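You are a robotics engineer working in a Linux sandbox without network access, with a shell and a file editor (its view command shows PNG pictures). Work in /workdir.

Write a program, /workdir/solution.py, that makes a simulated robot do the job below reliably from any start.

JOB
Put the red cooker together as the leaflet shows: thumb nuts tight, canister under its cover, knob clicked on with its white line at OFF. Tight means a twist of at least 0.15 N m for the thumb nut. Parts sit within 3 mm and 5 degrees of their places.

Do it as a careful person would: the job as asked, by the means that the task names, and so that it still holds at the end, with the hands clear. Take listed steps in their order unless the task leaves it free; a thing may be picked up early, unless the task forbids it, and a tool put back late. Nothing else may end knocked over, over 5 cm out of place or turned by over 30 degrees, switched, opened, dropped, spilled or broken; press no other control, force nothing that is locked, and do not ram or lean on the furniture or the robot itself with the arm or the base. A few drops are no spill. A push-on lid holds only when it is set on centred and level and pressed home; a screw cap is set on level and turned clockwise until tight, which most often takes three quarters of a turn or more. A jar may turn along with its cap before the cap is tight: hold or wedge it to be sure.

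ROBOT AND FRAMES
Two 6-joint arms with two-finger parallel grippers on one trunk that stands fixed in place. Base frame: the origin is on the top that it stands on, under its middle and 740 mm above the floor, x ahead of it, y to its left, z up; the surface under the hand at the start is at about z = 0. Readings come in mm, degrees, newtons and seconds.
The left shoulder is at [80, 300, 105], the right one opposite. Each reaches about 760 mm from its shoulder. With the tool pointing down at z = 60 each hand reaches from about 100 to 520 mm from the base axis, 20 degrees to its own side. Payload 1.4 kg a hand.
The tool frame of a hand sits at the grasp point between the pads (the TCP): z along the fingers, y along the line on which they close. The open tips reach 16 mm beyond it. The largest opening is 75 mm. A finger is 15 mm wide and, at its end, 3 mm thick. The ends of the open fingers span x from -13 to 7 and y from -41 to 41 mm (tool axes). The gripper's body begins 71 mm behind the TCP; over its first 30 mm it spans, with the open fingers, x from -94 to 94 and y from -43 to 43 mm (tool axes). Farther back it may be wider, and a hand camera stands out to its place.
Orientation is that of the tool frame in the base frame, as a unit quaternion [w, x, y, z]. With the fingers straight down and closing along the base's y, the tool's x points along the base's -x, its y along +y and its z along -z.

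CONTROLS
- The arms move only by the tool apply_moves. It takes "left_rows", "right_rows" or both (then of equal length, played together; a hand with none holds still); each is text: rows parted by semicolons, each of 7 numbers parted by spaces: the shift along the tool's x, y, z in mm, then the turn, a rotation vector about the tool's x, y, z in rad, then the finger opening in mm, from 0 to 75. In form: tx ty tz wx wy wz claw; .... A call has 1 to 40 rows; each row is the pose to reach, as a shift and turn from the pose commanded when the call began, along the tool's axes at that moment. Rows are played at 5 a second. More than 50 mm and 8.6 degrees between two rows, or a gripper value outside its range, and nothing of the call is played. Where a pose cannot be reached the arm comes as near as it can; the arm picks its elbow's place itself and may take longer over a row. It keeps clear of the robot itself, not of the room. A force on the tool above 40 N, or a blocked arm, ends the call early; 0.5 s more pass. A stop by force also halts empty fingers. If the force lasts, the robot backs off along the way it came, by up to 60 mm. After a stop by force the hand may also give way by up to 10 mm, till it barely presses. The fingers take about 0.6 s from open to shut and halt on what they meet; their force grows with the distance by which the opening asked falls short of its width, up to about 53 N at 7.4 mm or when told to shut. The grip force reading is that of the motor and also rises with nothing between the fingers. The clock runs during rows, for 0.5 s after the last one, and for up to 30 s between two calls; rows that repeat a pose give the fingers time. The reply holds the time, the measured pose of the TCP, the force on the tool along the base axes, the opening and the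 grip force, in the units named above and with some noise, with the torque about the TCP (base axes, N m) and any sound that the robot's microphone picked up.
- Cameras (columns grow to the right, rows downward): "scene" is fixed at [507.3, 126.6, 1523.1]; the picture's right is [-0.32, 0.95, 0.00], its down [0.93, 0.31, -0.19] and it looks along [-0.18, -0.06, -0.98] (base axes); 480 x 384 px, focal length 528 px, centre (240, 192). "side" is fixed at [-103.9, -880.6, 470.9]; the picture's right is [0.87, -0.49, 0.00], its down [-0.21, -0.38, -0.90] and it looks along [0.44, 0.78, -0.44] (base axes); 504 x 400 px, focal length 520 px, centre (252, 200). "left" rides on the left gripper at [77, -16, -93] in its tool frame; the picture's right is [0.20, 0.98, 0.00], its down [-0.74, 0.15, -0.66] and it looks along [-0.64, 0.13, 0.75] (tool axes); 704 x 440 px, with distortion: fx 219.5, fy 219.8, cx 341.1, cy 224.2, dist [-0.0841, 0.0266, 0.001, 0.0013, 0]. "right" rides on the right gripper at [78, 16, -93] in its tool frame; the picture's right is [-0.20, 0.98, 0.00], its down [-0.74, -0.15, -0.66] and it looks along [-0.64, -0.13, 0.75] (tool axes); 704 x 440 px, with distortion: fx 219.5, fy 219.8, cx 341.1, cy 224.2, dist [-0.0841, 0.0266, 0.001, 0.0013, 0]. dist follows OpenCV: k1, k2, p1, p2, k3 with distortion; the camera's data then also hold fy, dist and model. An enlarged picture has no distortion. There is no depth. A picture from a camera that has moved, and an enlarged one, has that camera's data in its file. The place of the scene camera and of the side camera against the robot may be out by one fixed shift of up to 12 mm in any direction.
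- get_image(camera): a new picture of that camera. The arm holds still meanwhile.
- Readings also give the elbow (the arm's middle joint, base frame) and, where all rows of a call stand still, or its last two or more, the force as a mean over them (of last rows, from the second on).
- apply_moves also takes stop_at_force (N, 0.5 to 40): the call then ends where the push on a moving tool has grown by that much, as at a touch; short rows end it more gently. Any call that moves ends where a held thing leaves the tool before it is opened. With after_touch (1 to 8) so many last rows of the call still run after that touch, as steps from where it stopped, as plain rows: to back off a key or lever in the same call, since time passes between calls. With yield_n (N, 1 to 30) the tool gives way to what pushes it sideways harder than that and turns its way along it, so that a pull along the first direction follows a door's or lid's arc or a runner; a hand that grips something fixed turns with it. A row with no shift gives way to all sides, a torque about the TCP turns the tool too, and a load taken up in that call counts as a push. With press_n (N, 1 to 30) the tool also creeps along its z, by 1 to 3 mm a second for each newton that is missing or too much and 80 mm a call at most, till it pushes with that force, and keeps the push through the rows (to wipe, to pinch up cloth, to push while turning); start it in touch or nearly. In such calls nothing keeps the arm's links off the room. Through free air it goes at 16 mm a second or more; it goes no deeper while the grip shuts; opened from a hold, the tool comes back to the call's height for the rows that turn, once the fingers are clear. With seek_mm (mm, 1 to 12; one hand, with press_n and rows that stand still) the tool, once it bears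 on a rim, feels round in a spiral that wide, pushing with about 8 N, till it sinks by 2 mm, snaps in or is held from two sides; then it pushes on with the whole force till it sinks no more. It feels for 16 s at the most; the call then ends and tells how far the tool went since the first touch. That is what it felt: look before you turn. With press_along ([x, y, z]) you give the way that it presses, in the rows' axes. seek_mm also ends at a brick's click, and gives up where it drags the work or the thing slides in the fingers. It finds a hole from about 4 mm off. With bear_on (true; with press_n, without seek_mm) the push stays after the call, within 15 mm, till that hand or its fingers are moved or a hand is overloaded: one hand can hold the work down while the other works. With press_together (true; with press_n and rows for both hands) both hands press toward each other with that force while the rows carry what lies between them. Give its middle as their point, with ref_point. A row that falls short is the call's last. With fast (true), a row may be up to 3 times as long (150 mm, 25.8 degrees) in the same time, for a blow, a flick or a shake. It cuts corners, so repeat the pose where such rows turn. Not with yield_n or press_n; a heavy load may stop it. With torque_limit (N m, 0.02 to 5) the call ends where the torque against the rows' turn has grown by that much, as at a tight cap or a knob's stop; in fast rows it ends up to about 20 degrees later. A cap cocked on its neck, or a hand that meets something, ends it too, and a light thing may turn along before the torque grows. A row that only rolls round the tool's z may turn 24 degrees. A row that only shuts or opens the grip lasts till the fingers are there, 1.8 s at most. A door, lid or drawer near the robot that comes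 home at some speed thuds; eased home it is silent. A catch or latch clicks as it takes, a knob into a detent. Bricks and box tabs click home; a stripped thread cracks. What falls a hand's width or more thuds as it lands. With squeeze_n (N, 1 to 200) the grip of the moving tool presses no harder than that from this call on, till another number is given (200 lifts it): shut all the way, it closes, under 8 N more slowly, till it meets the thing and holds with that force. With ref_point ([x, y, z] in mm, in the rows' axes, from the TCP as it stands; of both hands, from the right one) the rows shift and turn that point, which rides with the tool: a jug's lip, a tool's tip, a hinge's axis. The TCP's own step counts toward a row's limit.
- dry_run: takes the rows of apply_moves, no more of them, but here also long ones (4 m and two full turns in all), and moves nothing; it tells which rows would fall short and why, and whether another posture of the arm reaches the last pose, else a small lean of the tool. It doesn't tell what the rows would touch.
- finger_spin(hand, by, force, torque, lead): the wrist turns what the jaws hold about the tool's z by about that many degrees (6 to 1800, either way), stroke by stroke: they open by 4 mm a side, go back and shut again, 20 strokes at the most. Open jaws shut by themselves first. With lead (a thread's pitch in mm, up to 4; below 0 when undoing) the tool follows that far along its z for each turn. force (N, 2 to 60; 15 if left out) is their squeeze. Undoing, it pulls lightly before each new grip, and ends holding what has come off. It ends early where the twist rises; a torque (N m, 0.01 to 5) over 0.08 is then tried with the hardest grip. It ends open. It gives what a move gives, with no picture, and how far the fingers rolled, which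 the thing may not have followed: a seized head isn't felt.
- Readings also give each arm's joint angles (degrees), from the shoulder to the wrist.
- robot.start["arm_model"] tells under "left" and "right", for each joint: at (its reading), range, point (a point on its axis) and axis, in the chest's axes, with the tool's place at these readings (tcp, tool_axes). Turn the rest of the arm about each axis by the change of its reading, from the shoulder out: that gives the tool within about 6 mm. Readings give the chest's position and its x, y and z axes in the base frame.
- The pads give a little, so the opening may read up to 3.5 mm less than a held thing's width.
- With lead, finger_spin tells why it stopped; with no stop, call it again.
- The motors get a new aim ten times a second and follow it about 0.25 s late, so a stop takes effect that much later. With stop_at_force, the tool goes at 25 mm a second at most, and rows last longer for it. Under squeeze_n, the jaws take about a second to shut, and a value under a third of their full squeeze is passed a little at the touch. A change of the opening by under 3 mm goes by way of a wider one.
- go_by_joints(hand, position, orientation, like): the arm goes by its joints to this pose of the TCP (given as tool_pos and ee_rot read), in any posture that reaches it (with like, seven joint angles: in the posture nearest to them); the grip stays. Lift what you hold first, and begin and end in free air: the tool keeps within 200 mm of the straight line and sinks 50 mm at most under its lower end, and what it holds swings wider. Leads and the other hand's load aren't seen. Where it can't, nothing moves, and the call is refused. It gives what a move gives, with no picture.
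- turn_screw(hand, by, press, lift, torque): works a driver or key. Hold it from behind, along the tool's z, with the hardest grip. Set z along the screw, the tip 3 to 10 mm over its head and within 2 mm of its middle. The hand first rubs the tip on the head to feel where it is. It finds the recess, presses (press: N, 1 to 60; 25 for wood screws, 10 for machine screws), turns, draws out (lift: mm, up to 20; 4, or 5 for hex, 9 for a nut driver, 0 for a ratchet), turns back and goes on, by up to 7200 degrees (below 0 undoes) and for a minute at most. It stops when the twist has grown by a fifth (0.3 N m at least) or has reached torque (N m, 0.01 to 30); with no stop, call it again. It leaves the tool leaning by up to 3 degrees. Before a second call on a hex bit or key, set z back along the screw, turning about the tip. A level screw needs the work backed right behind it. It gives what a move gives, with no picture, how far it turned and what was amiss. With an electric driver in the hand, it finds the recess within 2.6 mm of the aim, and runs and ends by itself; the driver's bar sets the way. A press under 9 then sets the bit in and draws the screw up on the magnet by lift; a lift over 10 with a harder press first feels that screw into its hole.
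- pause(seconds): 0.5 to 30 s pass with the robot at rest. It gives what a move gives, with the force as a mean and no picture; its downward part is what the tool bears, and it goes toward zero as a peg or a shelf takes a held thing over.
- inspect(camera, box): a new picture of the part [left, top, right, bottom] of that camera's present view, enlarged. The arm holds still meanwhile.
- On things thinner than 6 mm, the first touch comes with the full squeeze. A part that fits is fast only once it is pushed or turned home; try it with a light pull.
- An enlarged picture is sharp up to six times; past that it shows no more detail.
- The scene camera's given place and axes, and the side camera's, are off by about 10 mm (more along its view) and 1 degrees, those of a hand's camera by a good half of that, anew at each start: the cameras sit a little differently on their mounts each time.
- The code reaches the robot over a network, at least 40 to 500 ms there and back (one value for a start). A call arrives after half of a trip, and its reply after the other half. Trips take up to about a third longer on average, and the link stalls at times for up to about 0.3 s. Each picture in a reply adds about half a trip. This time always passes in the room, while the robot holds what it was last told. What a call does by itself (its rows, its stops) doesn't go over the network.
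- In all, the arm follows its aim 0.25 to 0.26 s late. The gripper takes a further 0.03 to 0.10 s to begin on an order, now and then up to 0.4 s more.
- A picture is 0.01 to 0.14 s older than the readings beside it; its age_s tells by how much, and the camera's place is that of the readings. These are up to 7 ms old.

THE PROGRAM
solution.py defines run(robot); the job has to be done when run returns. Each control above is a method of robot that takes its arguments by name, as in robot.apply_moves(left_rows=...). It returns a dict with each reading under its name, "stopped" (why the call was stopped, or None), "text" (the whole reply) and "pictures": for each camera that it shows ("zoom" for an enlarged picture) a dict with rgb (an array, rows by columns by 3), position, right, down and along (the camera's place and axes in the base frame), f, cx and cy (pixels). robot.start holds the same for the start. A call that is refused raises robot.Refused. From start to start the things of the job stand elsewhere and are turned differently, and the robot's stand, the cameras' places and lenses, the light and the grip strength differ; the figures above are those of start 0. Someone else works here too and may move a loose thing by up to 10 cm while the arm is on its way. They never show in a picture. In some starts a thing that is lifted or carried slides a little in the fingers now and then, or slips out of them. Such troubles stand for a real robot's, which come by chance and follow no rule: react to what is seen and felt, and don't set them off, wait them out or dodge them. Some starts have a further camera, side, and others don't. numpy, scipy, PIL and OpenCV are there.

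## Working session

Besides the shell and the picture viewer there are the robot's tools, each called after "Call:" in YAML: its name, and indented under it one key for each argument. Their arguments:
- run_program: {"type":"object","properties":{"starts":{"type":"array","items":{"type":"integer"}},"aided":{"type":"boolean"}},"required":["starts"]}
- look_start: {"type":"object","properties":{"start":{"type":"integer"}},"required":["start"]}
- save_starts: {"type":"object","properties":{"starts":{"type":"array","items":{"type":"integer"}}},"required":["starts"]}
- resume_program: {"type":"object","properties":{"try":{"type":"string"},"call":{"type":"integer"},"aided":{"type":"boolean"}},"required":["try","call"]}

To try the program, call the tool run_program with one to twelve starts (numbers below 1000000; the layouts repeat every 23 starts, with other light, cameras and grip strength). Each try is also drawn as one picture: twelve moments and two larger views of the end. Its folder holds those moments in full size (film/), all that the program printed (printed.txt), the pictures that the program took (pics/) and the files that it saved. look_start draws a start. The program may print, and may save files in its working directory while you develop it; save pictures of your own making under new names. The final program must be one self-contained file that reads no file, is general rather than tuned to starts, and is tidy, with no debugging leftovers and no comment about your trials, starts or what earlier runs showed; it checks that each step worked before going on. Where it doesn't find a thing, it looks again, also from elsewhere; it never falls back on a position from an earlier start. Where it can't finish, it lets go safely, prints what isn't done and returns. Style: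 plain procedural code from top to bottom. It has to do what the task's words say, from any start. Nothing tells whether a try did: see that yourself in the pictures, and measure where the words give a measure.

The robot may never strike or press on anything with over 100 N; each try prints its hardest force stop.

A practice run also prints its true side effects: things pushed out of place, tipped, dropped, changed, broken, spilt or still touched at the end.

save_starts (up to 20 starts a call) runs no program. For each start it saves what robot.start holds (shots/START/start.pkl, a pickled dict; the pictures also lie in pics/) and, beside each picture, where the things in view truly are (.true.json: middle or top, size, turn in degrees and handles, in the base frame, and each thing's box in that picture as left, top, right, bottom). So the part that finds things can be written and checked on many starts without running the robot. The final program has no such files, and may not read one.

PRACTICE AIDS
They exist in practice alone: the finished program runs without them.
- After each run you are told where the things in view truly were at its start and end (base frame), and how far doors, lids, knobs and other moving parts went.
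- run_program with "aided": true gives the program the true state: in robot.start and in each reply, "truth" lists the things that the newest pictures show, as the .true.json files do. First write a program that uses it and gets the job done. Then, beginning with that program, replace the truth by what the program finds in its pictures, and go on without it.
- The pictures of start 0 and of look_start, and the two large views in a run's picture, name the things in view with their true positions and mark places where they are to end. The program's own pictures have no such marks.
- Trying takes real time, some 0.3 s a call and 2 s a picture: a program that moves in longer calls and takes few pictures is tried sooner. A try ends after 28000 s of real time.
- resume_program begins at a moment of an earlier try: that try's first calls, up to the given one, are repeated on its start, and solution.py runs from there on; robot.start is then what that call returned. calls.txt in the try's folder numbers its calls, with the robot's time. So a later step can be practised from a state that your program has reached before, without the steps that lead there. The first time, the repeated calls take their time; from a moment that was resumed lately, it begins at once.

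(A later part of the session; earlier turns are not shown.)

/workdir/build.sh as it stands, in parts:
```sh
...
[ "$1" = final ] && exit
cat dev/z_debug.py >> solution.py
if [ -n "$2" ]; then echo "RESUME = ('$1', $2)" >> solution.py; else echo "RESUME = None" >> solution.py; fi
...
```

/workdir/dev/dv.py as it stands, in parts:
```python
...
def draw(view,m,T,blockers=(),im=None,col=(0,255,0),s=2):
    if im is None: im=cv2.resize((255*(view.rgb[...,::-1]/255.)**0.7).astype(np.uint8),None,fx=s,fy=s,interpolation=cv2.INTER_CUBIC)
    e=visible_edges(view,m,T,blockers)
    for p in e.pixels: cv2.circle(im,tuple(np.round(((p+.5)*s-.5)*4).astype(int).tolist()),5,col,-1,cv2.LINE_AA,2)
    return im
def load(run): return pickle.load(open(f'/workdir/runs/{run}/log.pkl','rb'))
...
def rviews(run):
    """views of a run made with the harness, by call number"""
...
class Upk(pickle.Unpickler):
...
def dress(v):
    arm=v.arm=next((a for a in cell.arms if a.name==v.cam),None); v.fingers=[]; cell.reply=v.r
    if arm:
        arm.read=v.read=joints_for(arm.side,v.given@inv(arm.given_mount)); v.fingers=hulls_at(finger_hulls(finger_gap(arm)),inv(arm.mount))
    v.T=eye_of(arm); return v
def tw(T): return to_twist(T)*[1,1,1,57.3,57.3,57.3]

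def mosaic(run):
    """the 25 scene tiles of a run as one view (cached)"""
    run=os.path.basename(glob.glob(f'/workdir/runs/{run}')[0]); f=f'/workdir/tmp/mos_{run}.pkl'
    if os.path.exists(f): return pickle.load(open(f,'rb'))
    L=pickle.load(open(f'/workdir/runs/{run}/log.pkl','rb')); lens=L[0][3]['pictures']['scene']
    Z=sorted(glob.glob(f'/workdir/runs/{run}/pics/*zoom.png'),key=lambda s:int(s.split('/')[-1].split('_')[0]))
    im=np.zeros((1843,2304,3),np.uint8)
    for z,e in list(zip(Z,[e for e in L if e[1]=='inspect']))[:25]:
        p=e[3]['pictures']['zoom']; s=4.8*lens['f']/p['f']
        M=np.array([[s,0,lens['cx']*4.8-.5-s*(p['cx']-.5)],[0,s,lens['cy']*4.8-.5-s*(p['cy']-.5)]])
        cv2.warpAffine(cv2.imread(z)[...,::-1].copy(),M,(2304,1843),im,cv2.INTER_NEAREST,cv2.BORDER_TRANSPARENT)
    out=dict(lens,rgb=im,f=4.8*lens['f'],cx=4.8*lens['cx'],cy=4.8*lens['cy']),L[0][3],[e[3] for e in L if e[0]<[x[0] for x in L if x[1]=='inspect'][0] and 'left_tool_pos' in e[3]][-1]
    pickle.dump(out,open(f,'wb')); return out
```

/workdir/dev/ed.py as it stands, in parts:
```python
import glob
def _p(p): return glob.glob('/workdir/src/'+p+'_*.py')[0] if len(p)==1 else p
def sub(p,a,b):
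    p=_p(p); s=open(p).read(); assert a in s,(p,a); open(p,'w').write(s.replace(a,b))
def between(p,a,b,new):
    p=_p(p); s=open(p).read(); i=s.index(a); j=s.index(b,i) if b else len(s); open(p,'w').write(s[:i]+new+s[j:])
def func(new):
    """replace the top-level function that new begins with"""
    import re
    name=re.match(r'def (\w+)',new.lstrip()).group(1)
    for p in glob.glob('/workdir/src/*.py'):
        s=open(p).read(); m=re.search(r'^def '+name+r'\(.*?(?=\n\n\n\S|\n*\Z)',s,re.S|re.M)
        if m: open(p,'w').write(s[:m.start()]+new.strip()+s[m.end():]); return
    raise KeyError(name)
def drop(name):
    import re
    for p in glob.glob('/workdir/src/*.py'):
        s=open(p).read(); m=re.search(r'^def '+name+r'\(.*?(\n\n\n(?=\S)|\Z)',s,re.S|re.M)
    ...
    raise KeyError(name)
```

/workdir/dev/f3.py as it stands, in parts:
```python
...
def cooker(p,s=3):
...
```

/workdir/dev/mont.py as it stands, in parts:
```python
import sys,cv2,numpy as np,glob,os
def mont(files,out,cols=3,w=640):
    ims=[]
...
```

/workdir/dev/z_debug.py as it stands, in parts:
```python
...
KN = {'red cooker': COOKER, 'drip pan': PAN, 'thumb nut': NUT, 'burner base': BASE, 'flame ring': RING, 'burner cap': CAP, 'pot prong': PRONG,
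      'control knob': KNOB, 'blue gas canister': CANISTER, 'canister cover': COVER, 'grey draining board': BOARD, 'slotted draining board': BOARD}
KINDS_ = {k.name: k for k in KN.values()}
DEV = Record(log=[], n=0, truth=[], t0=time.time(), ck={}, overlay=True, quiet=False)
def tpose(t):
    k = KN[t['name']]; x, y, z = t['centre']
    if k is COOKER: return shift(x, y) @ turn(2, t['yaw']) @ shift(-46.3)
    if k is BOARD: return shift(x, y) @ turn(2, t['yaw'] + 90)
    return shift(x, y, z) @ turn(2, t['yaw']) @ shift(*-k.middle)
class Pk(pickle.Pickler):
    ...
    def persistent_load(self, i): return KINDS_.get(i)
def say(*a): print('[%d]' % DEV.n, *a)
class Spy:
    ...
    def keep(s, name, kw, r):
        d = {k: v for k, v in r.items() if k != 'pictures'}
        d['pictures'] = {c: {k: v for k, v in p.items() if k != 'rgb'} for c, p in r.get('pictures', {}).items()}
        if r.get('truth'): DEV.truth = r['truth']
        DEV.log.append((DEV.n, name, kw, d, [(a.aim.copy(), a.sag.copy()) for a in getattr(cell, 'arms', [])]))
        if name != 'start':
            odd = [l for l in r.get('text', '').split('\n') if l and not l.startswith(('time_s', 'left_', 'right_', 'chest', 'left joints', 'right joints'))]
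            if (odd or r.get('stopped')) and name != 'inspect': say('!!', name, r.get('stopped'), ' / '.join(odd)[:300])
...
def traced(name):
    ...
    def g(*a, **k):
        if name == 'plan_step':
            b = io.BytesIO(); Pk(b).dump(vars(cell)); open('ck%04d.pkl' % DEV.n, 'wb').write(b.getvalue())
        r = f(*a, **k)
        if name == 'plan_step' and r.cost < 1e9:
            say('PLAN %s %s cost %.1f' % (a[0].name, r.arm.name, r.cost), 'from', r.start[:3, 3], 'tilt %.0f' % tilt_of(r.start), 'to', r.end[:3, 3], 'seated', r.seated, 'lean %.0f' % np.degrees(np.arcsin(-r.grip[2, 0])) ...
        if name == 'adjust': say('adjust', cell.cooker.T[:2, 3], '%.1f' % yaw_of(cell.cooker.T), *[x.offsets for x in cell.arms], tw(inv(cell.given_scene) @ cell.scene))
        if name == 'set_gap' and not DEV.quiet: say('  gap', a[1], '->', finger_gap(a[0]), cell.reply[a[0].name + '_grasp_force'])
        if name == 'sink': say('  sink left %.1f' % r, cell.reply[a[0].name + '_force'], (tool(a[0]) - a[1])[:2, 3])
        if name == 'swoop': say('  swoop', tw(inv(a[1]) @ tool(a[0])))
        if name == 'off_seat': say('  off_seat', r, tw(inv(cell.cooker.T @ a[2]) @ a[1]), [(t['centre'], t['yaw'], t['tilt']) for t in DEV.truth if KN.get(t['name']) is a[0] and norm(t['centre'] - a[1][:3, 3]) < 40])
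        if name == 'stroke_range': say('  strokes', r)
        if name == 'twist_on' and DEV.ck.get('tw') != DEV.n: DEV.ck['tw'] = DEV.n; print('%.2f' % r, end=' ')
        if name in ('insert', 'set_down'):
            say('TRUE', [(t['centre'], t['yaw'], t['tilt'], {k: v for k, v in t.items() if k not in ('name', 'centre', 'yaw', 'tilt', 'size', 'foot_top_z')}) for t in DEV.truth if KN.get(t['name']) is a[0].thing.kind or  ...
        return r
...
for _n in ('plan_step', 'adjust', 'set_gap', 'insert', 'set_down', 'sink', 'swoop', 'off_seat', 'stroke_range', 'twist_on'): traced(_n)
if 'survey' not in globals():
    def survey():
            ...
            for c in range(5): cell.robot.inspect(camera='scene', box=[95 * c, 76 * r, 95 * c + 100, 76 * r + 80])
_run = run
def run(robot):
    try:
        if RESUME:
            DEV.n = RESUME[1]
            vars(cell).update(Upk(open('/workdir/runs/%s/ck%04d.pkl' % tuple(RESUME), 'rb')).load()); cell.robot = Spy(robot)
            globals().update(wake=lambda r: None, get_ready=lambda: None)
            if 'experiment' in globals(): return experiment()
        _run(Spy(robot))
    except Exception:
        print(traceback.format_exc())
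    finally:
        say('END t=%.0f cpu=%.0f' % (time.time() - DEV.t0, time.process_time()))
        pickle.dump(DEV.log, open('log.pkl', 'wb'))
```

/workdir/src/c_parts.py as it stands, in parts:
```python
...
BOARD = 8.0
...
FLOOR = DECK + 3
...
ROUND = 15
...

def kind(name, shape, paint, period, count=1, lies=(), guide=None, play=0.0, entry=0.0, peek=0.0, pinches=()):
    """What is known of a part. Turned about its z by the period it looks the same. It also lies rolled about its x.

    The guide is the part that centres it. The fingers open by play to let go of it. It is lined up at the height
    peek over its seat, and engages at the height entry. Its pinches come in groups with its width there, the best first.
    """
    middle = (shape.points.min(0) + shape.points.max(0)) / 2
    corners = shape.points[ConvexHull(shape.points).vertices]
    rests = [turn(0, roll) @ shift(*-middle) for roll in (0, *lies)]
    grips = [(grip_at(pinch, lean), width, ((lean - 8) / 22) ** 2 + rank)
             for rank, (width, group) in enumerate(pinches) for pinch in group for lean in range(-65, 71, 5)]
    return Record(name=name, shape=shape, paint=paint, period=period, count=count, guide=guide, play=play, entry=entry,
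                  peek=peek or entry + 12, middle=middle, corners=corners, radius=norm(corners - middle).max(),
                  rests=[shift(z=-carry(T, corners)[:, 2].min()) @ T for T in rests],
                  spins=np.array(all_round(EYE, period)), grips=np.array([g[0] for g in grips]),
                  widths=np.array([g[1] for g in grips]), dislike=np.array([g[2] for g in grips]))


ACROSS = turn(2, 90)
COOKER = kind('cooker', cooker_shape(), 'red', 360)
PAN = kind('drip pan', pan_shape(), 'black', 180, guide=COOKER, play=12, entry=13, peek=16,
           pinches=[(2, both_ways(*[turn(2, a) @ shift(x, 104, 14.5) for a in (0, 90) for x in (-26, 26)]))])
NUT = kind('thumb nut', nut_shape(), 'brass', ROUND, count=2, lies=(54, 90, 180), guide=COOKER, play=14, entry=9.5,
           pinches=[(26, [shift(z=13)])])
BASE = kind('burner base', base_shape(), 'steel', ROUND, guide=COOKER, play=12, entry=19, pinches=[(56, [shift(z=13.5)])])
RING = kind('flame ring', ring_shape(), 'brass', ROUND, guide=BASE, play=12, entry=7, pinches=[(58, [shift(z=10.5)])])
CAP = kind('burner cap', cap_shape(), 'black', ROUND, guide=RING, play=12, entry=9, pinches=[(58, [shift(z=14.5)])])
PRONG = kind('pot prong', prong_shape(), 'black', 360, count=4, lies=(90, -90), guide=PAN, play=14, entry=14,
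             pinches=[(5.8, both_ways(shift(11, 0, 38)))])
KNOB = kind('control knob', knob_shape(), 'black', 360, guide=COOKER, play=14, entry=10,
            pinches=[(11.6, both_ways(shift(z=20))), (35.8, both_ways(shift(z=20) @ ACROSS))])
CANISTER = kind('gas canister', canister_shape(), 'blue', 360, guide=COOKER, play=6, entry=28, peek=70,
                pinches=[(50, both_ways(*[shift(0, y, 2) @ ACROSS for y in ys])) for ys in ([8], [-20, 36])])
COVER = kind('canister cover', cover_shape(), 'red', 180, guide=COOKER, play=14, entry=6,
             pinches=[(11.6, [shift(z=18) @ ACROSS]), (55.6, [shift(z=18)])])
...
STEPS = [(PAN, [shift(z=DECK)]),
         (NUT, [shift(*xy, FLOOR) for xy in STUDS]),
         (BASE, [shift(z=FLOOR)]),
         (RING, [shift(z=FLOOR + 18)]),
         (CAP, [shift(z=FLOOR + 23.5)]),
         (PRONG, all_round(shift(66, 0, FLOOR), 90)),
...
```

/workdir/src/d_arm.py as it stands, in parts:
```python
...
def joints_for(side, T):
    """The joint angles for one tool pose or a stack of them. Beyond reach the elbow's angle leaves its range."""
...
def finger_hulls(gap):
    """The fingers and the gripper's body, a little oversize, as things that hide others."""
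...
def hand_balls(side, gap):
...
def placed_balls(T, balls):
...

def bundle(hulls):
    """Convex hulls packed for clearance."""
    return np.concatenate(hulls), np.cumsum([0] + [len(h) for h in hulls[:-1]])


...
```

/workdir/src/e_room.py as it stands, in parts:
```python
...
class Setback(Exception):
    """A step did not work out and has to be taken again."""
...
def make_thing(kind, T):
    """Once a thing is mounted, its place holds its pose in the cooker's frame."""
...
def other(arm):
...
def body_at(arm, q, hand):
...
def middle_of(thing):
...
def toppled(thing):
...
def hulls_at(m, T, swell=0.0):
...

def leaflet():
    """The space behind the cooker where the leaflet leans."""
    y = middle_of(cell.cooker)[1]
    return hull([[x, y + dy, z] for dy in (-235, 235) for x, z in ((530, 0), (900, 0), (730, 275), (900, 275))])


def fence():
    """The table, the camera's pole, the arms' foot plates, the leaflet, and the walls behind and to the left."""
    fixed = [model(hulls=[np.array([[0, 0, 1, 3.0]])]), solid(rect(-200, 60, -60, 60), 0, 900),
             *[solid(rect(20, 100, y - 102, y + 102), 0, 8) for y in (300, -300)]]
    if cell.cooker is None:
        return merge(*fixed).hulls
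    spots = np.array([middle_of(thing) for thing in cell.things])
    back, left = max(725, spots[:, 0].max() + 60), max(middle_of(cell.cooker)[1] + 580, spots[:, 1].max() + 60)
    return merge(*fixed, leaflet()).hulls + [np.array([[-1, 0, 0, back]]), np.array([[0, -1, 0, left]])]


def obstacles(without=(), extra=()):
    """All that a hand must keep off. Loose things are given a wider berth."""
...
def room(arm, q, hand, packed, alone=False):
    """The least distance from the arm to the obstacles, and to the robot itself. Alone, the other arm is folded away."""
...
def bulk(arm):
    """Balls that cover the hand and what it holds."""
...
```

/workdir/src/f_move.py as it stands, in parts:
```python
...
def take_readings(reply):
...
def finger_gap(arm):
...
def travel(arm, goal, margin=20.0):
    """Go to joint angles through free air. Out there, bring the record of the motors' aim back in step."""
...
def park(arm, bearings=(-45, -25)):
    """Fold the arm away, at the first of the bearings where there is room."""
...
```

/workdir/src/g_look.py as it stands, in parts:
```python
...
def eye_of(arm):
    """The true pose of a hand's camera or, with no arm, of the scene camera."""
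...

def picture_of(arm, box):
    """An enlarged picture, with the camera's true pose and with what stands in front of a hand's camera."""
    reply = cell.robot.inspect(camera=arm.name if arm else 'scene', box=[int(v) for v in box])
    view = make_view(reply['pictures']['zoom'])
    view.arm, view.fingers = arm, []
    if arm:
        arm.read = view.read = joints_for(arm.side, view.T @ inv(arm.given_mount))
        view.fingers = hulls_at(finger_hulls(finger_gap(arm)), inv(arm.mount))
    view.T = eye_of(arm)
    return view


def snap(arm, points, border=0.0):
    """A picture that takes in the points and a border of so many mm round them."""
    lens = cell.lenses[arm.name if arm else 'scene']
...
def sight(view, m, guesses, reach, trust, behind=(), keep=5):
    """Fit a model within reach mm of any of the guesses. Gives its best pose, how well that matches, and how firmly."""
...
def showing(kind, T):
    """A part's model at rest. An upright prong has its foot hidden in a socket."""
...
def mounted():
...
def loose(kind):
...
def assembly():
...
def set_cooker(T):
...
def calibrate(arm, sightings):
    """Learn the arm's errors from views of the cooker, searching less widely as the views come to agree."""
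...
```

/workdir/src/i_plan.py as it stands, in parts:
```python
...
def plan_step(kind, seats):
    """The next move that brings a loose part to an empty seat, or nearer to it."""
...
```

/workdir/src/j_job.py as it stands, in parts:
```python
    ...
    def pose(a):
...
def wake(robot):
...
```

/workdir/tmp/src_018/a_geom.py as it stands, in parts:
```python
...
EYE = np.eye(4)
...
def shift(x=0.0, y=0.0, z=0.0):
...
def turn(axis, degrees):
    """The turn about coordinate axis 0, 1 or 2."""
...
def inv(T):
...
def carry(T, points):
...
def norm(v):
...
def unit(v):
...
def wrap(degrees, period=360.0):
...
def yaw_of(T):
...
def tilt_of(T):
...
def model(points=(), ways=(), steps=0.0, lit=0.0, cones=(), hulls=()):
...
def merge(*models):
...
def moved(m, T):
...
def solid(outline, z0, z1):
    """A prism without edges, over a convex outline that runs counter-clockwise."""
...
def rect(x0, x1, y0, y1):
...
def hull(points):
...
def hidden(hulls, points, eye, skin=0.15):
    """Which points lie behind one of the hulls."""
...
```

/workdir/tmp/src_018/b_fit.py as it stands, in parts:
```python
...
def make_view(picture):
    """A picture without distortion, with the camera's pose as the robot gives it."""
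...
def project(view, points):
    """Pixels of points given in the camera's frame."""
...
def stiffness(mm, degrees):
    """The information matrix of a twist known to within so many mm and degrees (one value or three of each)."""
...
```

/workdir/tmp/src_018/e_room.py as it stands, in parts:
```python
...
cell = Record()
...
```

```bash
cd /workdir; cat > src/h_survey.py <<'E'


# ---------------------------------------------------------------- finding the parts

PITCH = 3.0
PLAN = np.stack(np.meshgrid(np.arange(10, 760, PITCH), np.arange(-750, 900, PITCH), 12, indexing='ij'), -1)[:, :, 0]
PARTS = [PAN, COVER, CANISTER, RING, NUT, CAP, KNOB, PRONG, BASE]


def plan_index(points):
    index = ((points[:, :2] - PLAN[0, 0, :2]) / PITCH).round().astype(int)
    return tuple(np.clip(index, 0, np.array(PLAN.shape[:2]) - 1).T)


def blurred(layer, mm):
    return cv2.GaussianBlur(layer.astype(np.float32), (0, 0), mm / PITCH)


def plan_view(view):
    """The picture laid onto the table's plan, where that is in plain sight, and the colour of the table."""
    seen = carry(inv(view.T), PLAN)
    pixels = project(view, seen)
    rgb = cv2.remap(view.rgb, pixels.astype(np.float32), None, cv2.INTER_LINEAR, borderMode=cv2.BORDER_REPLICATE)
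    shown = (pixels > 0).all(-1) & (pixels < view.size).all(-1) & (norm(seen) < 2 * view.T[2, 3])
    shown[shown] = ~hidden(view.screens, seen[shown], np.zeros(3))
    if cell.cooker:
        shown &= abs(PLAN[..., 1] - cell.middle) < 620
        shown[shown] = ~hidden(merge(leaflet(), footings()).hulls, PLAN[shown] - [0, 0, 8], view.T[:3, 3])
    grey = rgb[shown & (np.ptp(rgb, axis=-1) < 0.25 * rgb.max(-1))]
    return rgb, shown, np.percentile(grey, 60, axis=0) if len(grey) else np.full(3, 170.0)


def painted(rgb, table, paint):
    """How surely each pixel has this paint, from 0 to 1."""
    r, g, b = np.moveaxis(rgb / table + 0.02, -1, 0)
    brightest, darkest = np.max([r, g, b], 0), np.min([r, g, b], 0)
    grey = darkest / brightest - 0.7
    excess = {'red': np.minimum(r - g, 2 * (r - 2 * g + b)) / r - 0.08,
              'brass': np.minimum(g - b, 2 * (2 * g - r - b)) / g - 0.1,
              'blue': (b - r) / b - 0.18,
              'black': np.minimum(0.85 - brightest, 2 * grey) * 0.6,
              'steel': np.minimum(brightest - 0.5, grey)}[paint]
    return np.clip(excess / 0.15, 0, 1).astype(np.float32)


def clues(rgb, shown, table, kind):
    """Points of the plan where a patch has a part's paint and size, the likeliest first."""
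    layer = painted(rgb, table, kind.paint)
    if kind.paint == 'steel':
        light = (rgb / table).mean(-1)
        layer = np.minimum(10 * abs(blurred(light, 2) - blurred(light, 5)), 1) * cv2.erode(layer, np.ones((3, 3)))
    elif kind.radius < 50:
        layer = cv2.morphologyEx(layer, cv2.MORPH_TOPHAT, cv2.getStructuringElement(cv2.MORPH_ELLIPSE, (27, 27)))
    heat = blurred(layer * shown, 0.45 * kind.radius)
    peaks = (heat >= cv2.dilate(heat, np.ones((9, 9)))) & (heat > 0.08)
    return PLAN[peaks][np.argsort(-heat[peaks])]


def paint_share(view, table, kind, T):
    outline = cv2.convexHull(project(view, carry(inv(view.T) @ T, kind.corners)).astype(np.int32))
    inside = cv2.fillConvexPoly(np.zeros(view.rgb.shape[:2], np.uint8), outline, 1) > 0
    return painted(view.rgb[inside], table, kind.paint).sum() / max(inside.sum(), 1)


def identify(arm, table, kind, clue):
    """Fit a part in each way it can lie to an enlarged picture of the clue. Gives the best score and pose."""
    eye = eye_of(arm)[:3, 3]

    def at_height(z):
        return eye + (clue - eye) * (z - eye[2]) / (clue[2] - eye[2])

    on_cooker = cell.cooker and (abs(carry(inv(cell.cooker.T), at_height(75)) - COOKER.middle)[:2] < [158, 120]).all()
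    ground = FLOOR if on_cooker else 0 if kind is COOKER else BOARD / 2
    view = snap(arm, clue[None], 1.3 * kind.radius + 15)
    reach, found = 0.3 * kind.radius + 9, []
    for rest in kind.rests:
        m = moved(showing(kind, rest), rest)
        start = shift(*at_height(ground + m.points[:, 2].mean())[:2], ground)
        yaws = np.arange(0, kind.period if tilt_of(rest) < 1 else 360, 15 if kind.radius < 35 else 7.5)
        lean = 8 if kind.radius < 35 else 1.5
        fit = sight(view, m, [start @ turn(2, a) for a in yaws], reach, stiffness((reach, reach, 4), (lean, lean, 10)), keep=6)
        T = shift(*fit.T[:3, 3]) @ turn(2, yaw_of(fit.T)) @ rest
        screened = hidden(view.screens, carry(inv(view.T) @ T, kind.shape.points), np.zeros(3)).mean()
        if screened < (0.25 if kind.radius < 50 else 0.5) and paint_share(view, table, kind, T) > 0.25:
            found.append((fit.score - 0.05 * (tilt_of(rest) > 1), T))
    return max(found, key=lambda f: f[0], default=(0.0, EYE))


def missing(kind):
    return kind.count - sum(thing.kind is kind for thing in cell.things)


def search(arm, kinds):
    """Look over all that a camera shows for the things that are missing, and note where the table is bare."""
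    view = snap(arm, carry(eye_of(arm), [[-170, -110, 100], [170, 110, 100]]))
    rgb, shown, table = plan_view(view)
    light = blurred((rgb / table).mean(-1), 4)
    cell.bare |= shown & (np.hypot(*np.gradient(light)) < 0.01) & (painted(rgb, table, 'steel') > 0.5) & (light > 0.75)

    def covered(thing, points):
        outline = hull(carry(thing.T, thing.kind.corners)).hulls
        return hidden(outline, points - [0, 0, 6], view.T[:3, 3], -4)

    known = []
    for kind in filter(missing, kinds):
        for thing in cell.things[len(known):]:
            if thing.kind is not COOKER and (thing.kind is not PAN or thing.place is None):
                shown[shown] = ~covered(thing, PLAN[shown])
        known = list(cell.things)
        for clue in clues(rgb, shown, table, kind)[:3 if kind.radius > 50 else 10 + missing(kind)]:
            if missing(kind) and not any(covered(thing, clue[None])[0] for thing in cell.things[len(known):]):
                score, T = identify(arm, table, kind, clue)
                if score > 0.45 and all(norm(middle_of(t) - carry(T, kind.middle)) > 20 for t in cell.things[1:]):
                    cell.things.append(make_thing(kind, T))


def find_cooker():
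    for bearing in 0, 40, -20:
        for arm in cell.arms:
            park(arm, [bearing])
        search(None, [COOKER])
        if cell.things:
            cell.cooker, cell.middle = cell.things[0], middle_of(cell.things[0])[1]
            return
    raise Setback('the cooker is not to be seen')


def follow_cooker():
    """See with the scene camera whether the cooker has been moved."""
    view, m = snap(None, carry(cell.cooker.T, COOKER.corners), 60), assembly()
    trust = stiffness((100, 100, 1), (0.5, 0.5, 10))
    still = sight(view, m, [cell.cooker.T], 3, trust, keep=1)
    gone = sight(view, m, [cell.cooker.T @ turn(2, a) for a in range(-20, 21, 2)], 110, trust)
    if gone.score > still.score + 0.1:
        set_cooker(gone.T)


def survey():
    """Find all loose parts anew: with the scene camera while the arms make way in turn, then with the hand cameras."""
    cell.things, cell.bare[:] = [cell.cooker, *mounted()], False
    for count, bearings in enumerate(([-45, -25], [35], [0], [-80, 60])):
        if count < 2 or any(map(missing, PARTS)):
            for arm in cell.arms:
                park(arm, bearings)
            if count == 0:
                follow_cooker()
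            search(None, PARTS)
    for arm in cell.arms:
        for q in [np.array([bearing, *bend, 90, 0.0]) for bend in ((-25, 95, 82), (15, 45, 82)) for bearing in (-60, 0, 60)]:
            if any(map(missing, PARTS)) and min(room(arm, q, bulk(arm), obstacles(), alone=True)) > 20:
                park(other(arm))
                travel(arm, q, 40)
                search(arm, PARTS)
    if not mounted():
        cell.fixtures = [hulls_at(solid(rect(-8, 32, -7, 7), -8, 16), t.T)[0] for t in loose(PRONG) if not toppled(t)]
        cell.fixtures += [hulls_at(solid(rect(-28, 28, -55, 55), -37, -12), t.T)[0] for t in loose(CANISTER)]
E
cd dev; cat > p2.py <<'E'
from ed import *
import glob
for p in glob.glob('/workdir/src/*.py')+['/workdir/dev/dv.py']:
    s=open(p).read(); open(p,'w').write(s.replace('.fingers','.screens'))
func('''
def leaflet():
    """The space at the back of the table where the leaflet leans."""
    return hull([[x, cell.middle + y, z] for y in (-235, 235) for x, z in ((530, 0), (900, 0), (730, 275), (900, 275))])


def footings():
    """The robot's pole and the foot plates of its arms."""
    return merge(solid(rect(-200, 60, -60, 60), 0, 900), *[solid(rect(20, 100, y - 106, y + 106), 0, 8) for y in (300, -300)])
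''')
func('''
def fence():
    """The table, the robot's footings, the leaflet, and the walls behind and to the left."""
    hulls = [np.array([[0, 0, 1, 3.0]])] + footings().hulls
    if cell.cooker:
        spots = np.array([middle_of(thing) for thing in cell.things])
        back, left = max(725, spots[:, 0].max() + 60), max(cell.middle + 580, spots[:, 1].max() + 60)
        hulls += leaflet().hulls + [np.array([[-1, 0, 0, back]]), np.array([[0, -1, 0, left]])]
    return hulls
''')
func('''
def picture_of(arm, box):
    """An enlarged picture, with the camera's true pose and with the pieces of the robot that screen its view."""
    reply = cell.robot.inspect(camera=arm.name if arm else 'scene', box=[int(v) for v in box])
    view = make_view(reply['pictures']['zoom'])
    if arm:
        arm.read = view.read = joints_for(arm.side, view.T @ inv(arm.given_mount))
        view.screens = hulls_at(finger_hulls(finger_gap(arm)), inv(arm.mount))
    else:
        limbs = [balls for a in cell.arms for balls in body_at(a, a.read, hand_balls(a.side, a.gap))]
        view.screens = hulls_at(merge(*map(wrapped, limbs)), inv(cell.scene))
    view.arm, view.T = arm, eye_of(arm)
    return view
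''')
sub('d','def bundle','''def wrapped(balls):
    """A convex hull round some balls."""
    out = unit(np.delete(np.indices((3, 3, 3)).reshape(3, -1).T - 1.0, 13, 0))
    return model(hulls=[np.c_[out, -(out @ balls[:, :3].T + balls[:, 3]).max(1)]])


def bundle''')
E
python3 p2.py
cat > s1.py <<'E'
from dv import *
import time
KN = {'red cooker': COOKER, 'drip pan': PAN, 'thumb nut': NUT, 'burner base': BASE, 'flame ring': RING, 'burner cap': CAP, 'pot prong': PRONG, 'control knob': KNOB, 'blue gas canister': CANISTER, 'canister cover': COVER}
class Fake:
    Refused=KeyError
    def __init__(s,run):
        s.p,st,s.parked=mosaic(run); s.start=dict(st,pictures={c:dict(p,rgb=np.zeros((384,480,3) if c=='scene' else (440,704,3))) for c,p in st['pictures'].items()}); s.n=0
    def inspect(s,camera,box):
        s.n+=1; p=s.p; l,t,r,b=[int(round(v*4.8)) for v in box]; k=480/(r-l); im=cv2.resize(p['rgb'][t:b,l:r],None,fx=k,fy=k,interpolation=cv2.INTER_AREA)
        if k<.7: im=np.clip(cv2.GaussianBlur(im,(0,0),.6)+np.random.default_rng(0).normal(0,2,im.shape),0,255).astype(np.uint8)
        return dict(pictures=dict(zoom=dict(p,rgb=im,f=p['f']*k,cx=(p['cx']-l)*k,cy=(p['cy']-t)*k)))
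_id=identify; LOG=[]
def identify(arm,table,kind,clue):
    s,T=_id(arm,table,kind,clue); c=carry(T,kind.middle); ts=[t for t in cell.robot.start['truth'] if KN.get(t['name']) is kind]
    t=min(ts,key=lambda t:norm((t['centre']-clue)[:2]))
    LOG.append((kind,s,norm((t['centre']-clue)[:2])<kind.radius+5,norm((c-t['centre'])[:2]),0 if kind.period==ROUND else wrap(yaw_of(T)-t['yaw'],kind.period),tilt_of(T),t['tilt'],clue)); return s,T
for run in sys.argv[1:]:
    wake(Fake(run)); take_readings(cell.robot.parked); LOG.clear(); t0=time.time()
    search(None,[COOKER])
    if cell.things:
        cell.cooker=cell.things[0]; t=[t for t in cell.robot.start['truth'] if t['name']=='red cooker'][0]
        TC=shift(*t['centre'][:2])@turn(2,t['yaw'])@shift(-46.3); cell.scene=TC@inv(cell.cooker.T)@cell.scene; cell.cooker.T=TC; cell.middle=t['centre'][1]
        search(None,PARTS)
    print(run,'%.0fs'%(time.time()-t0),cell.robot.n,'MISSING',[k.name for k in PARTS if missing(k)])
    print('   ',' '.join('%s %.2f'%(k.name.split()[-1][:4],s)+(' d%.0f'%d if d>6 and s else '')+(' y%.0f'%y if abs(y)>5 and s else '')+(' t%.0f/%.0f'%(a,b) if max(a,b)>5 else '')+';' for k,s,ok,d,y,a,b,c in LOG if ok))
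    print('    false',sum(not x[2] for x in LOG),' '.join('%s %.2f %d,%d;'%(k.name.split()[-1][:4],s,*c[:2]) for k,s,ok,d,y,a,b,c in LOG if not ok and s>.33))
E
python3 s1.py 018_start0 018_start1 > ../tmp/o1 2>&1 & python3 s1.py 018_start3 018_start6; wait; cat ../tmp/o1
```

```text
018_start3 26s 45 MISSING ['flame ring', 'burner cap', 'control knob']
    
    false 0 
018_start6 26s 43 MISSING ['burner cap', 'control knob']
    
    false 0 
018_start0 37s 43 MISSING ['flame ring', 'control knob', 'pot prong']
    
    false 0 
018_start1 7s 4 MISSING ['drip pan', 'canister cover', 'gas canister', 'flame ring', 'thumb nut', 'burner cap', 'control knob', 'pot prong', 'burner base']
    
    false 0 
```

```bash
cd /workdir/dev; sed -i 's/^for run in sys.argv\[1:\]:/import dv; dv.identify=identify\nfor run in sys.argv[1:]:/' s1.py; python3 s1.py 018_start0 018_start1 > ../tmp/o1 2>&1 & python3 s1.py 018_start3 018_start6; wait; cat ../tmp/o1
```

```text
018_start3 28s 45 MISSING ['flame ring', 'burner cap', 'control knob']
    cook 0.59 d30; pan 0.71; cove 0.76 d13; cani 0.56 d8; nut 0.78 d11; nut 0.82 d13; pron 0.78 d10; pron 0.79 d9; base 0.76 t0/19;
    false 34 cove 0.42 217,27; knob 0.36 259,-231; pron 0.49 757,-480; pron 0.41 415,144; pron 0.35 295,492; pron 0.72 433,63;
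018_start6 27s 43 MISSING ['burner cap', 'control knob']
    cook 0.59; pan 0.69; cove 0.84; cani 0.53; ring 0.90 d6; nut 0.83; nut 0.83 d9; pron 0.82 d8; pron 0.82 d7; pron 0.82 d7; base 0.73 d8;
    false 30 knob 0.41 250,-282; knob 0.37 253,-234; knob 0.35 256,-186; pron 0.43 430,-78; pron 0.35 295,210; pron 0.35 193,633; pron 0.34 58,636; pron 0.47 430,636;
018_start0 41s 43 MISSING ['flame ring', 'control knob', 'pot prong']
    cook 0.48 d29; pan 0.69; cove 0.79; cani 0.65; ring 0.00 t0/10; nut 0.78; nut 0.70; cap 0.78; pron 0.76; pron 0.74; base 0.69;
    false 30 cove 0.37 382,75; pron 0.47 457,-90; pron 0.44 376,-96; pron 0.36 367,627; pron 0.34 427,624; pron 0.35 205,627; pron 0.35 505,624; pron 0.33 742,-297;
018_start1 7s 4 MISSING ['drip pan', 'canister cover', 'gas canister', 'flame ring', 'thumb nut', 'burner cap', 'control knob', 'pot prong', 'burner base']
    cook 0.37 d27;
    false 2 
```

```bash
cd /workdir/dev; python3 - <<'E'
s=open('s1.py').read()
s=s.replace("import dv; dv.identify=identify","""import dv; dv.identify=identify
IMS=[]; SHOW=os.environ.get('SHOW','').split(',')
_cl=clues
def clues(rgb,shown,table,kind):
    c=_cl(rgb,shown,table,kind)
    if 'plan:'+kind.name.split()[-1] in SHOW:
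        im=cv2.resize((rgb*(.55+.45*shown[...,None])).astype(np.uint8)[...,::-1],None,fx=2,fy=2)
        for k,p in enumerate(c[:14]): i,j=plan_index(p[None]); cv2.putText(im,str(k),(int(2*j[0]),int(2*i[0])),0,.6,(0,255,0),2)
        IMS.append(im)
    return c
dv.clues=clues
_si=sight
def sight(view,m,*a,**k):
    f=_si(view,m,*a,**k); kind=sys._getframe(1).f_locals.get('kind')
    if kind and kind.name.split()[-1] in SHOW and f.score>float(os.environ.get('MIN',.33)):
        im=draw(view,m,f.seen,view.screens); cv2.putText(im,'%.2f'%f.score,(5,40),0,1.5,(0,255,255),3); IMS.append(im)
    return f
dv.sight=sight""")+"if IMS: mont(IMS[:12],'../tmp/a.png',int(os.environ.get('C',3)),1920//int(os.environ.get('C',3)))\n"
open('s1.py','w').write(s)
E
SHOW=plan:knob,cooker python3 s1.py 018_start0 018_start1 018_start3 >/dev/null
```

```text
(no output)
```

View /workdir/tmp/a.png

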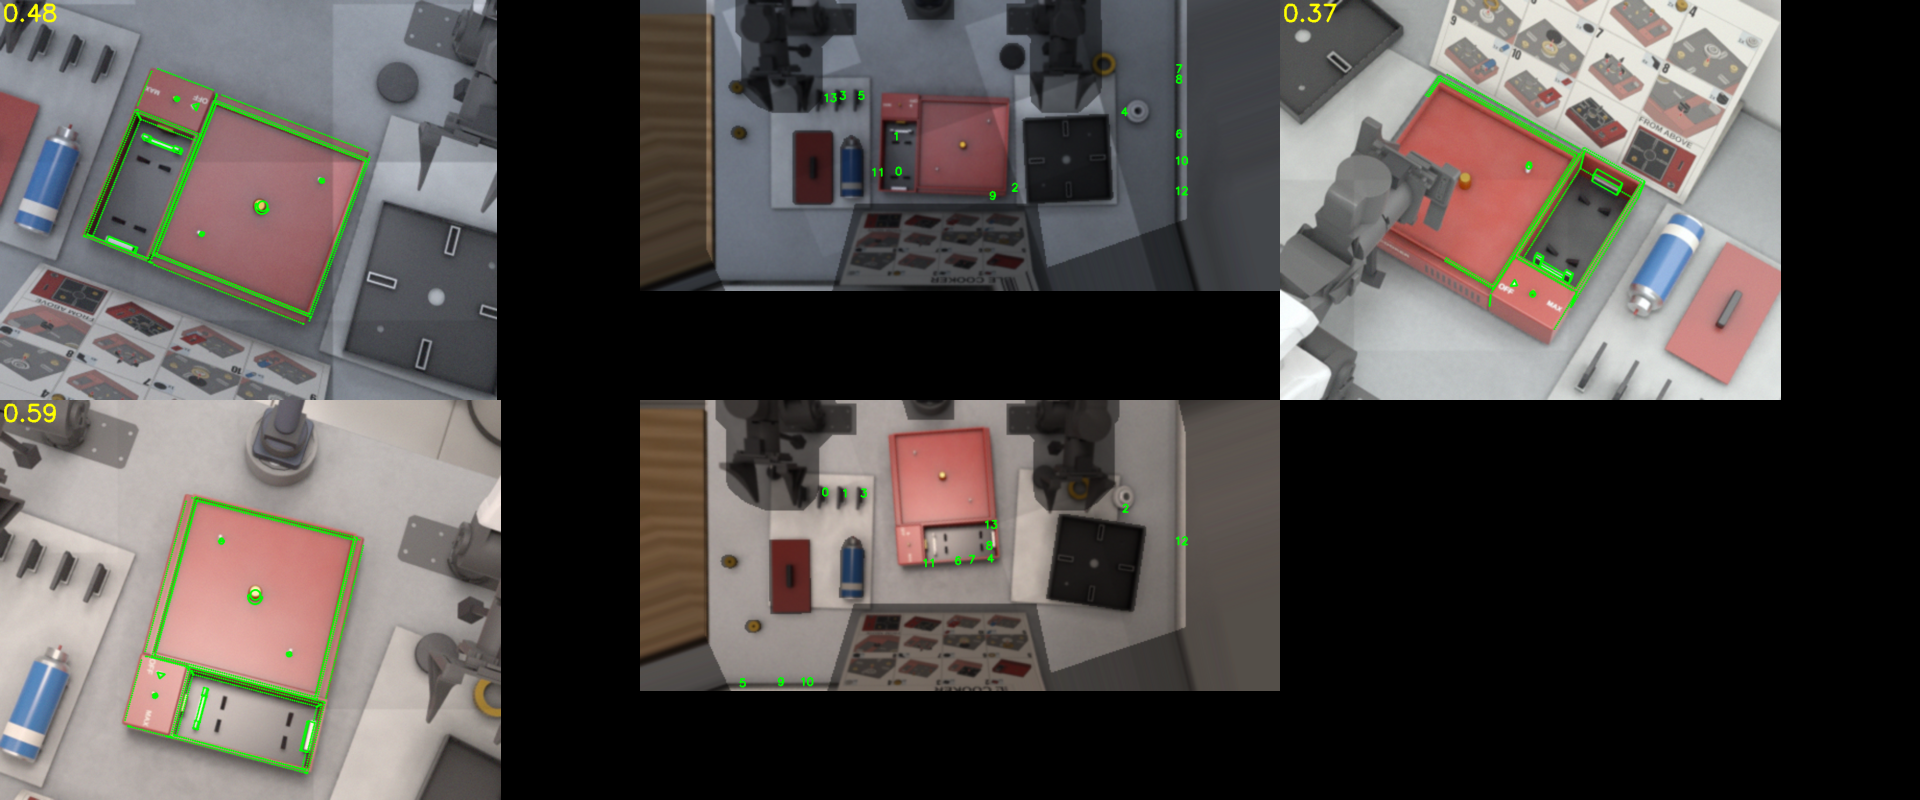

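```bash
cd /workdir/dev; cat > p3.py <<'E'
from ed import *
sub('c',"def kind(name, shape, paint, period, count=1, lies=(), guide=None,","def kind(name, shape, paint, period, count=1, lies=(), proof=0.47, guide=None,")
sub('c',"    The guide is the part that centres it. The fingers open by play to let go of it. It is lined up at the height\n    peek over its seat, and engages at the height entry. Its pinches come in groups with its width there, the best first.",
"    It counts as found if the share proof of its edges shows. The guide is the part that centres it. It is lined up\n    at the height peek over its seat and engages at the height entry. The fingers open by play to let go of it.\n    Its pinches come in groups, each with its width there, the best first.")
sub('c',"count=count, guide=guide, play=play, entry=entry,\n                  peek=","count=count, proof=proof, guide=guide, play=play,\n                  entry=entry, peek=")
sub('c',"'red', 360)","'red', 360, proof=0.3)")
sub('c',"lies=(90, -90), ","lies=(90, -90), proof=0.58, ")
sub('h','''    grey = rgb[shown & (np.ptp(rgb, axis=-1) < 0.25 * rgb.max(-1))]
    return rgb, shown, np.percentile(grey, 60, axis=0) if len(grey) else np.full(3, 170.0)
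''','''    return rgb / table_colour(rgb[shown]), shown
''')
sub('h','''def plan_view(view):
    """The picture laid onto the table's plan, where that is in plain sight, and the colour of the table."""''','''def table_colour(rgb):
    grey = rgb[np.ptp(rgb, axis=-1) < 0.25 * rgb.max(-1)]
    return np.percentile(grey, 60, axis=0) + 1 if len(grey) else np.full(3, 170.0)


def plan_view(view):
    """The picture laid onto the table's plan, in shares of the table's colour, and where the plan is in plain sight."""''')
sub('h',"def painted(rgb, table, paint)","def painted(rgb, paint)")
sub('h',"rgb / table + 0.02","rgb + 0.02")
sub('h',"def clues(rgb, shown, table, kind)","def clues(rgb, shown, kind)")
sub('h',"layer = painted(rgb, table, kind.paint)","layer = painted(rgb, kind.paint)")
sub('h',"light = (rgb / table).mean(-1)","light = rgb.mean(-1)")
sub('h',"paint_share(view, table, kind, T)","paint_share(view, kind, T)")
sub('h',"painted(view.rgb[inside], table, kind.paint)","painted(view.rgb[inside] / table_colour(view.rgb[~inside]), kind.paint)")
sub('h',"def identify(arm, table, kind, clue)","def identify(arm, kind, clue)")
sub('h',"stiffness((reach, reach, 4), (lean, lean, 10))","stiffness((reach, reach, reach / 3), (lean, lean, 10))")
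func('''
def search(arm, kinds, on_cooker=False):
    """Look over all that a camera shows for the things that are missing, and note where the table is bare."""
    view = snap(arm, carry(eye_of(arm), [[-170, -110, 100], [170, 110, 100]]))
    rgb, shown = plan_view(view)
    light = blurred(rgb.mean(-1), 4)
    cell.bare |= shown & (np.hypot(*np.gradient(light)) < 0.01) & (painted(rgb, 'steel') > 0.5) & (light > 0.75)

    def strike_off(thing):
        outline = wrapped(placed_balls(thing.T, np.c_[thing.kind.corners, np.full(len(thing.kind.corners), 5)]))
        shown[shown] = ~hidden(outline.hulls, PLAN[shown] - [0, 0, 6], view.T[:3, 3])

    for thing in cell.things:
        if not (on_cooker and (thing.kind is COOKER or thing.kind is PAN)):
            strike_off(thing)
    for kind in filter(missing, kinds):
        for clue in clues(rgb, shown, kind)[:3 if kind.radius > 50 else 7 + missing(kind)]:
            if missing(kind) and shown[plan_index(clue[None])][0]:
                score, T = identify(arm, kind, clue)
                if score > kind.proof and all(norm(middle_of(t) - carry(T, kind.middle)) > 20 for t in cell.things):
                    cell.things.append(make_thing(kind, T))
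                    strike_off(cell.things[-1])
''')
sub('h',"            search(None, PARTS)\n","            search(None, PARTS, on_cooker=count == 3)\n")
sub('h',"search(arm, PARTS)","search(arm, PARTS, on_cooker=True)")
sub('s1.py',"identify(arm,table,kind,clue)","identify(arm,kind,clue)"); sub('s1.py',"_id(arm,table,kind,clue)","_id(arm,kind,clue)")
sub('s1.py',"clues(rgb,shown,table,kind)","clues(rgb,shown,kind)"); sub('s1.py',"_cl(rgb,shown,table,kind)","_cl(rgb,shown,kind)")
sub('dv.py',"for z,e in list(zip(Z,[e for e in L if e[1]=='inspect']))[:25]:","I=[e for e in L if e[1]=='inspect']; k0=[e[2]['box'] for e in I].index([0,0,100,80])\n    for z,e in list(zip(Z,I))[k0:k0+25]:")
sub('dv.py',"e[0]<[x[0] for x in L if x[1]=='inspect'][0]","e[0]<I[k0][0]")
z='z_debug.py'
sub(z,", 'grey draining board': BOARD, 'slotted draining board': BOARD}","}")
sub(z,"    if k is BOARD: return shift(x, y) @ turn(2, t['yaw'] + 90)\n","")
sub(z,"def say(*a): print('[%d]' % DEV.n, *a)","import builtins\nOUT = io.StringIO()\ndef print(*a, **k): builtins.print(*a, **k, file=OUT)\ndef say(*a): print('[%d]' % DEV.n, *a)")
sub(z,"*[x.offsets for x in cell.arms]","*[np.r_[x.offsets, x.drift].round(1) for x in cell.arms]")
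sub(z,"        if r.get('truth'): DEV.truth = r['truth']\n","""        if r.get('truth'):
            DEV.truth = r['truth']
""")
between(z,"if 'survey' not in globals()","_run = run",'''_fc = follow_cooker
def follow_cooker():
    if not DEV.ck.get('mos') and not RESUME:
        DEV.ck['mos'] = 1
        for r in range(5):
            for c in range(5): cell.robot.inspect(camera='scene', box=[95 * c, 76 * r, 95 * c + 100, 76 * r + 80])
    _fc()
_search = search
def search(arm, kinds, on_cooker=False):
    n = len(cell.things); _search(arm, kinds, on_cooker)
    def err(th):
        ts = [t for t in DEV.truth if KN.get(t['name']) is th.kind]
        if not ts: return '?'
        t = min(ts, key=lambda t: norm(t['centre'] - middle_of(th)))
        return '%.0f' % norm(t['centre'] - middle_of(th)) + ('/y%.0f' % wrap(yaw_of(th.T) - t['yaw'], th.kind.period) if th.kind.period > ROUND else '') + ('/t%.0f:%.0f' % (tilt_of(th.T), t['tilt']) if max(t['tilt'], tilt_of(th.T)) > 4 else '')
    say('SEARCH', arm and arm.name, ' '.join(t.kind.name.split()[-1] + ' ' + err(t) for t in cell.things[n:]), '| missing', [k.name for k in kinds if missing(k)])
class Setback(Exception):
    def __init__(s, text): say('SETBACK', text); super().__init__(text); DEV.ck['sb'] = DEV.ck.get('sb', 0) + 1; assert DEV.ck['sb'] < 7, 'too many setbacks'
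''')
sub(z,"        pickle.dump(DEV.log","        open('dev.txt', 'w').write(OUT.getvalue())\n        pickle.dump(DEV.log")
E
python3 p3.py; python3 s1.py 018_start0 018_start1 > ../tmp/o1 2>&1 & python3 s1.py 018_start3 018_start6; wait; cat ../tmp/o1
cat > m7.py <<'E'
from dv import *
import dv,time
# offline calibration + planner check on recorded views
for run in sys.argv[1:]:
    L,V=rviews(run); st=L[0][3]
    class R: start=dict(st,pictures={c:dict(p,rgb=np.zeros((384,480,3) if c=='scene' else (440,704,3))) for c,p in st['pictures'].items()})
    old=Upk(open(sorted(glob.glob(f'/workdir/runs/{run}/ck*.pkl'))[0],'rb')).load()
    wake(R); t=[t for t in st['truth'] if t['name']=='red cooker'][0]; TC=shift(*t['centre'][:2])@turn(2,t['yaw'])@shift(-46.3)
    cell.cooker=make_thing(COOKER,TC); cell.things=[cell.cooker]; cell.middle=t['centre'][1]
    v=dress(V[30]); f=sight(v,COOKER.shape,[TC],40,stiffness(25,1.5)); set_cooker(shift(*f.T[:2,3])@turn(2,yaw_of(f.T))); S=[(v,f)]
    for arm,o in list(zip(cell.arms,old['arms']))[::-1]:
        arm.mount=arm.seen_mount=o.seen_mount
        vs=[V[e[0]+1] for e in L if e[1]=='pause' and V[e[0]+1].cam==arm.name]; it=iter(vs)
        dv.calibrate_mount=lambda a:0; dv.travel=lambda *a:0; dv.ask=lambda *a,**k:0; dv.snap=lambda *a:dress(next(it)); t0=time.time()
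        S=calibrate(arm,S); print(run,arm.name,'%.0fs'%(time.time()-t0),[round(f.score,2) for v,f in S],tw(inv(TC)@cell.cooker.T),arm.offsets,arm.drift)
    cell.things+=[t for t in old['things'] if t.kind is not None and t.kind is not COOKER]; cell.bare[:]=True
    for k,seats in STEPS:
        t0=time.time(); p=plan_step(k,seats); print(k.name,'%.1f'%p.cost,p.arm.name,p.seated,'%.0fs'%(time.time()-t0),end='; ')
        for th,s in zip(loose(k),seats): th.place=s; set_cooker(cell.cooker.T)
E
python3 m7.py 018_start1 > ../tmp/o1 2>&1 & python3 m7.py 018_start3; wait; cat ../tmp/o1
```

```text
018_start3 32s 39 MISSING ['flame ring', 'burner cap', 'control knob', 'pot prong']
    cook 0.61 d29; pan 0.71 y-90; cove 0.90; cani 0.76; nut 0.82 d12; nut 0.78 d10; pron 0.78 d9; pron 0.79 d9; pron 0.78 d7; base 0.76 t0/19;
    false 27 knob 0.36 256,-231; pron 0.49 757,-480; pron 0.47 757,-390; pron 0.37 757,-330;
018_start6 27s 37 MISSING ['burner cap', 'control knob', 'pot prong']
    cook 0.61; pan 0.70; cove 0.89; cani 0.75; ring 0.91; nut 0.83; nut 0.83 d8; pron 0.82 d7; pron 0.82 d6; pron 0.82; base 0.76 d6;
    false 24 knob 0.41 250,-282; knob 0.37 253,-234; knob 0.34 259,-186; pron 0.35 196,630; pron 0.47 430,633; pron 0.39 751,-480; pron 0.51 541,348;
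018_start0 33s 36 MISSING ['flame ring', 'control knob', 'pot prong']
    cook 0.48 d29; pan 0.68; cove 0.79; cani 0.67; ring 0.00 t0/10; nut 0.78; nut 0.71; cap 0.78; pron 0.76; pron 0.74; base 0.69;
    false 23 pron 0.35 190,627; pron 0.34 430,624; pron 0.36 361,627;
018_start1 22s 28 MISSING ['thumb nut', 'pot prong', 'burner base']
    cook 0.39 d27; pan 0.68; cove 0.83 d10; cani 0.67; ring 0.92 d10; nut 0.00; cap 0.89 d9; knob 0.75 d9; pron 0.80; pron 0.77;
    false 16 pron 0.49 700,-363; pron 0.42 718,-9;
018_start3 right 27s [0.67, 0.59, 0.73, 0.61, 0.7, 0.64, 0.65, 0.73] [ 9.05  3.07  0.    0.    0.   -0.59] [ 0.02  0.33 -0.61 -2.72  5.08  2.15] [-14.56  12.45  -0.75]
018_start3 left 17s [0.67, 0.59, 0.73, 0.61, 0.7, 0.64, 0.65, 0.73, 0.68, 0.7, 0.7] [3.81 0.12 0.   0.   0.   0.08] [ 0.4   0.28  0.6   2.22  1.42 -0.05] [12.74 -0.54  0.87]
drip pan 1.0 left True 1s; thumb nut 0.1 right True 2s; burner base 0.0 left True 1s; flame ring 0.0 left True 1s; burner cap 0.2 left True 1s; pot prong 2.1 left True 1s; control knob 3.3 right True 5s; gas canister 4.8 right True 6s; canister cover 1.0 right True 0s; 018_start1 right 31s [0.31, 0.68, 0.62, 0.62, 0.67, 0.66, 0.64, 0.65] [-7.57 -2.1   0.    0.    0.    1.02] [-0.15  1.19  0.43 -4.53  0.01 -1.09] [-18.2    1.98   7.07]
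018_start1 left 36s [0.31, 0.68, 0.62, 0.62, 0.67, 0.66, 0.64, 0.65, 0.65, 0.61, 0.62, 0.67, 0.67, 0.6, 0.74] [-3.23 -0.91  0.    0.    0.    0.96] [ 0.28 -0.26 -0.41  2.25  2.47 -4.08] [ 7.1  -5.02 -4.41]
drip pan 1.0 left True 0s; thumb nut 2.3 right False 4s; burner base 0.0 left True 1s; flame ring 0.0 left True 1s; burner cap 0.0 left True 1s; pot prong 0.1 left True 2s; control knob 3.3 right False 6s; gas canister 1.9 left True 0s; canister cover 1.6 left True 0s; 
```

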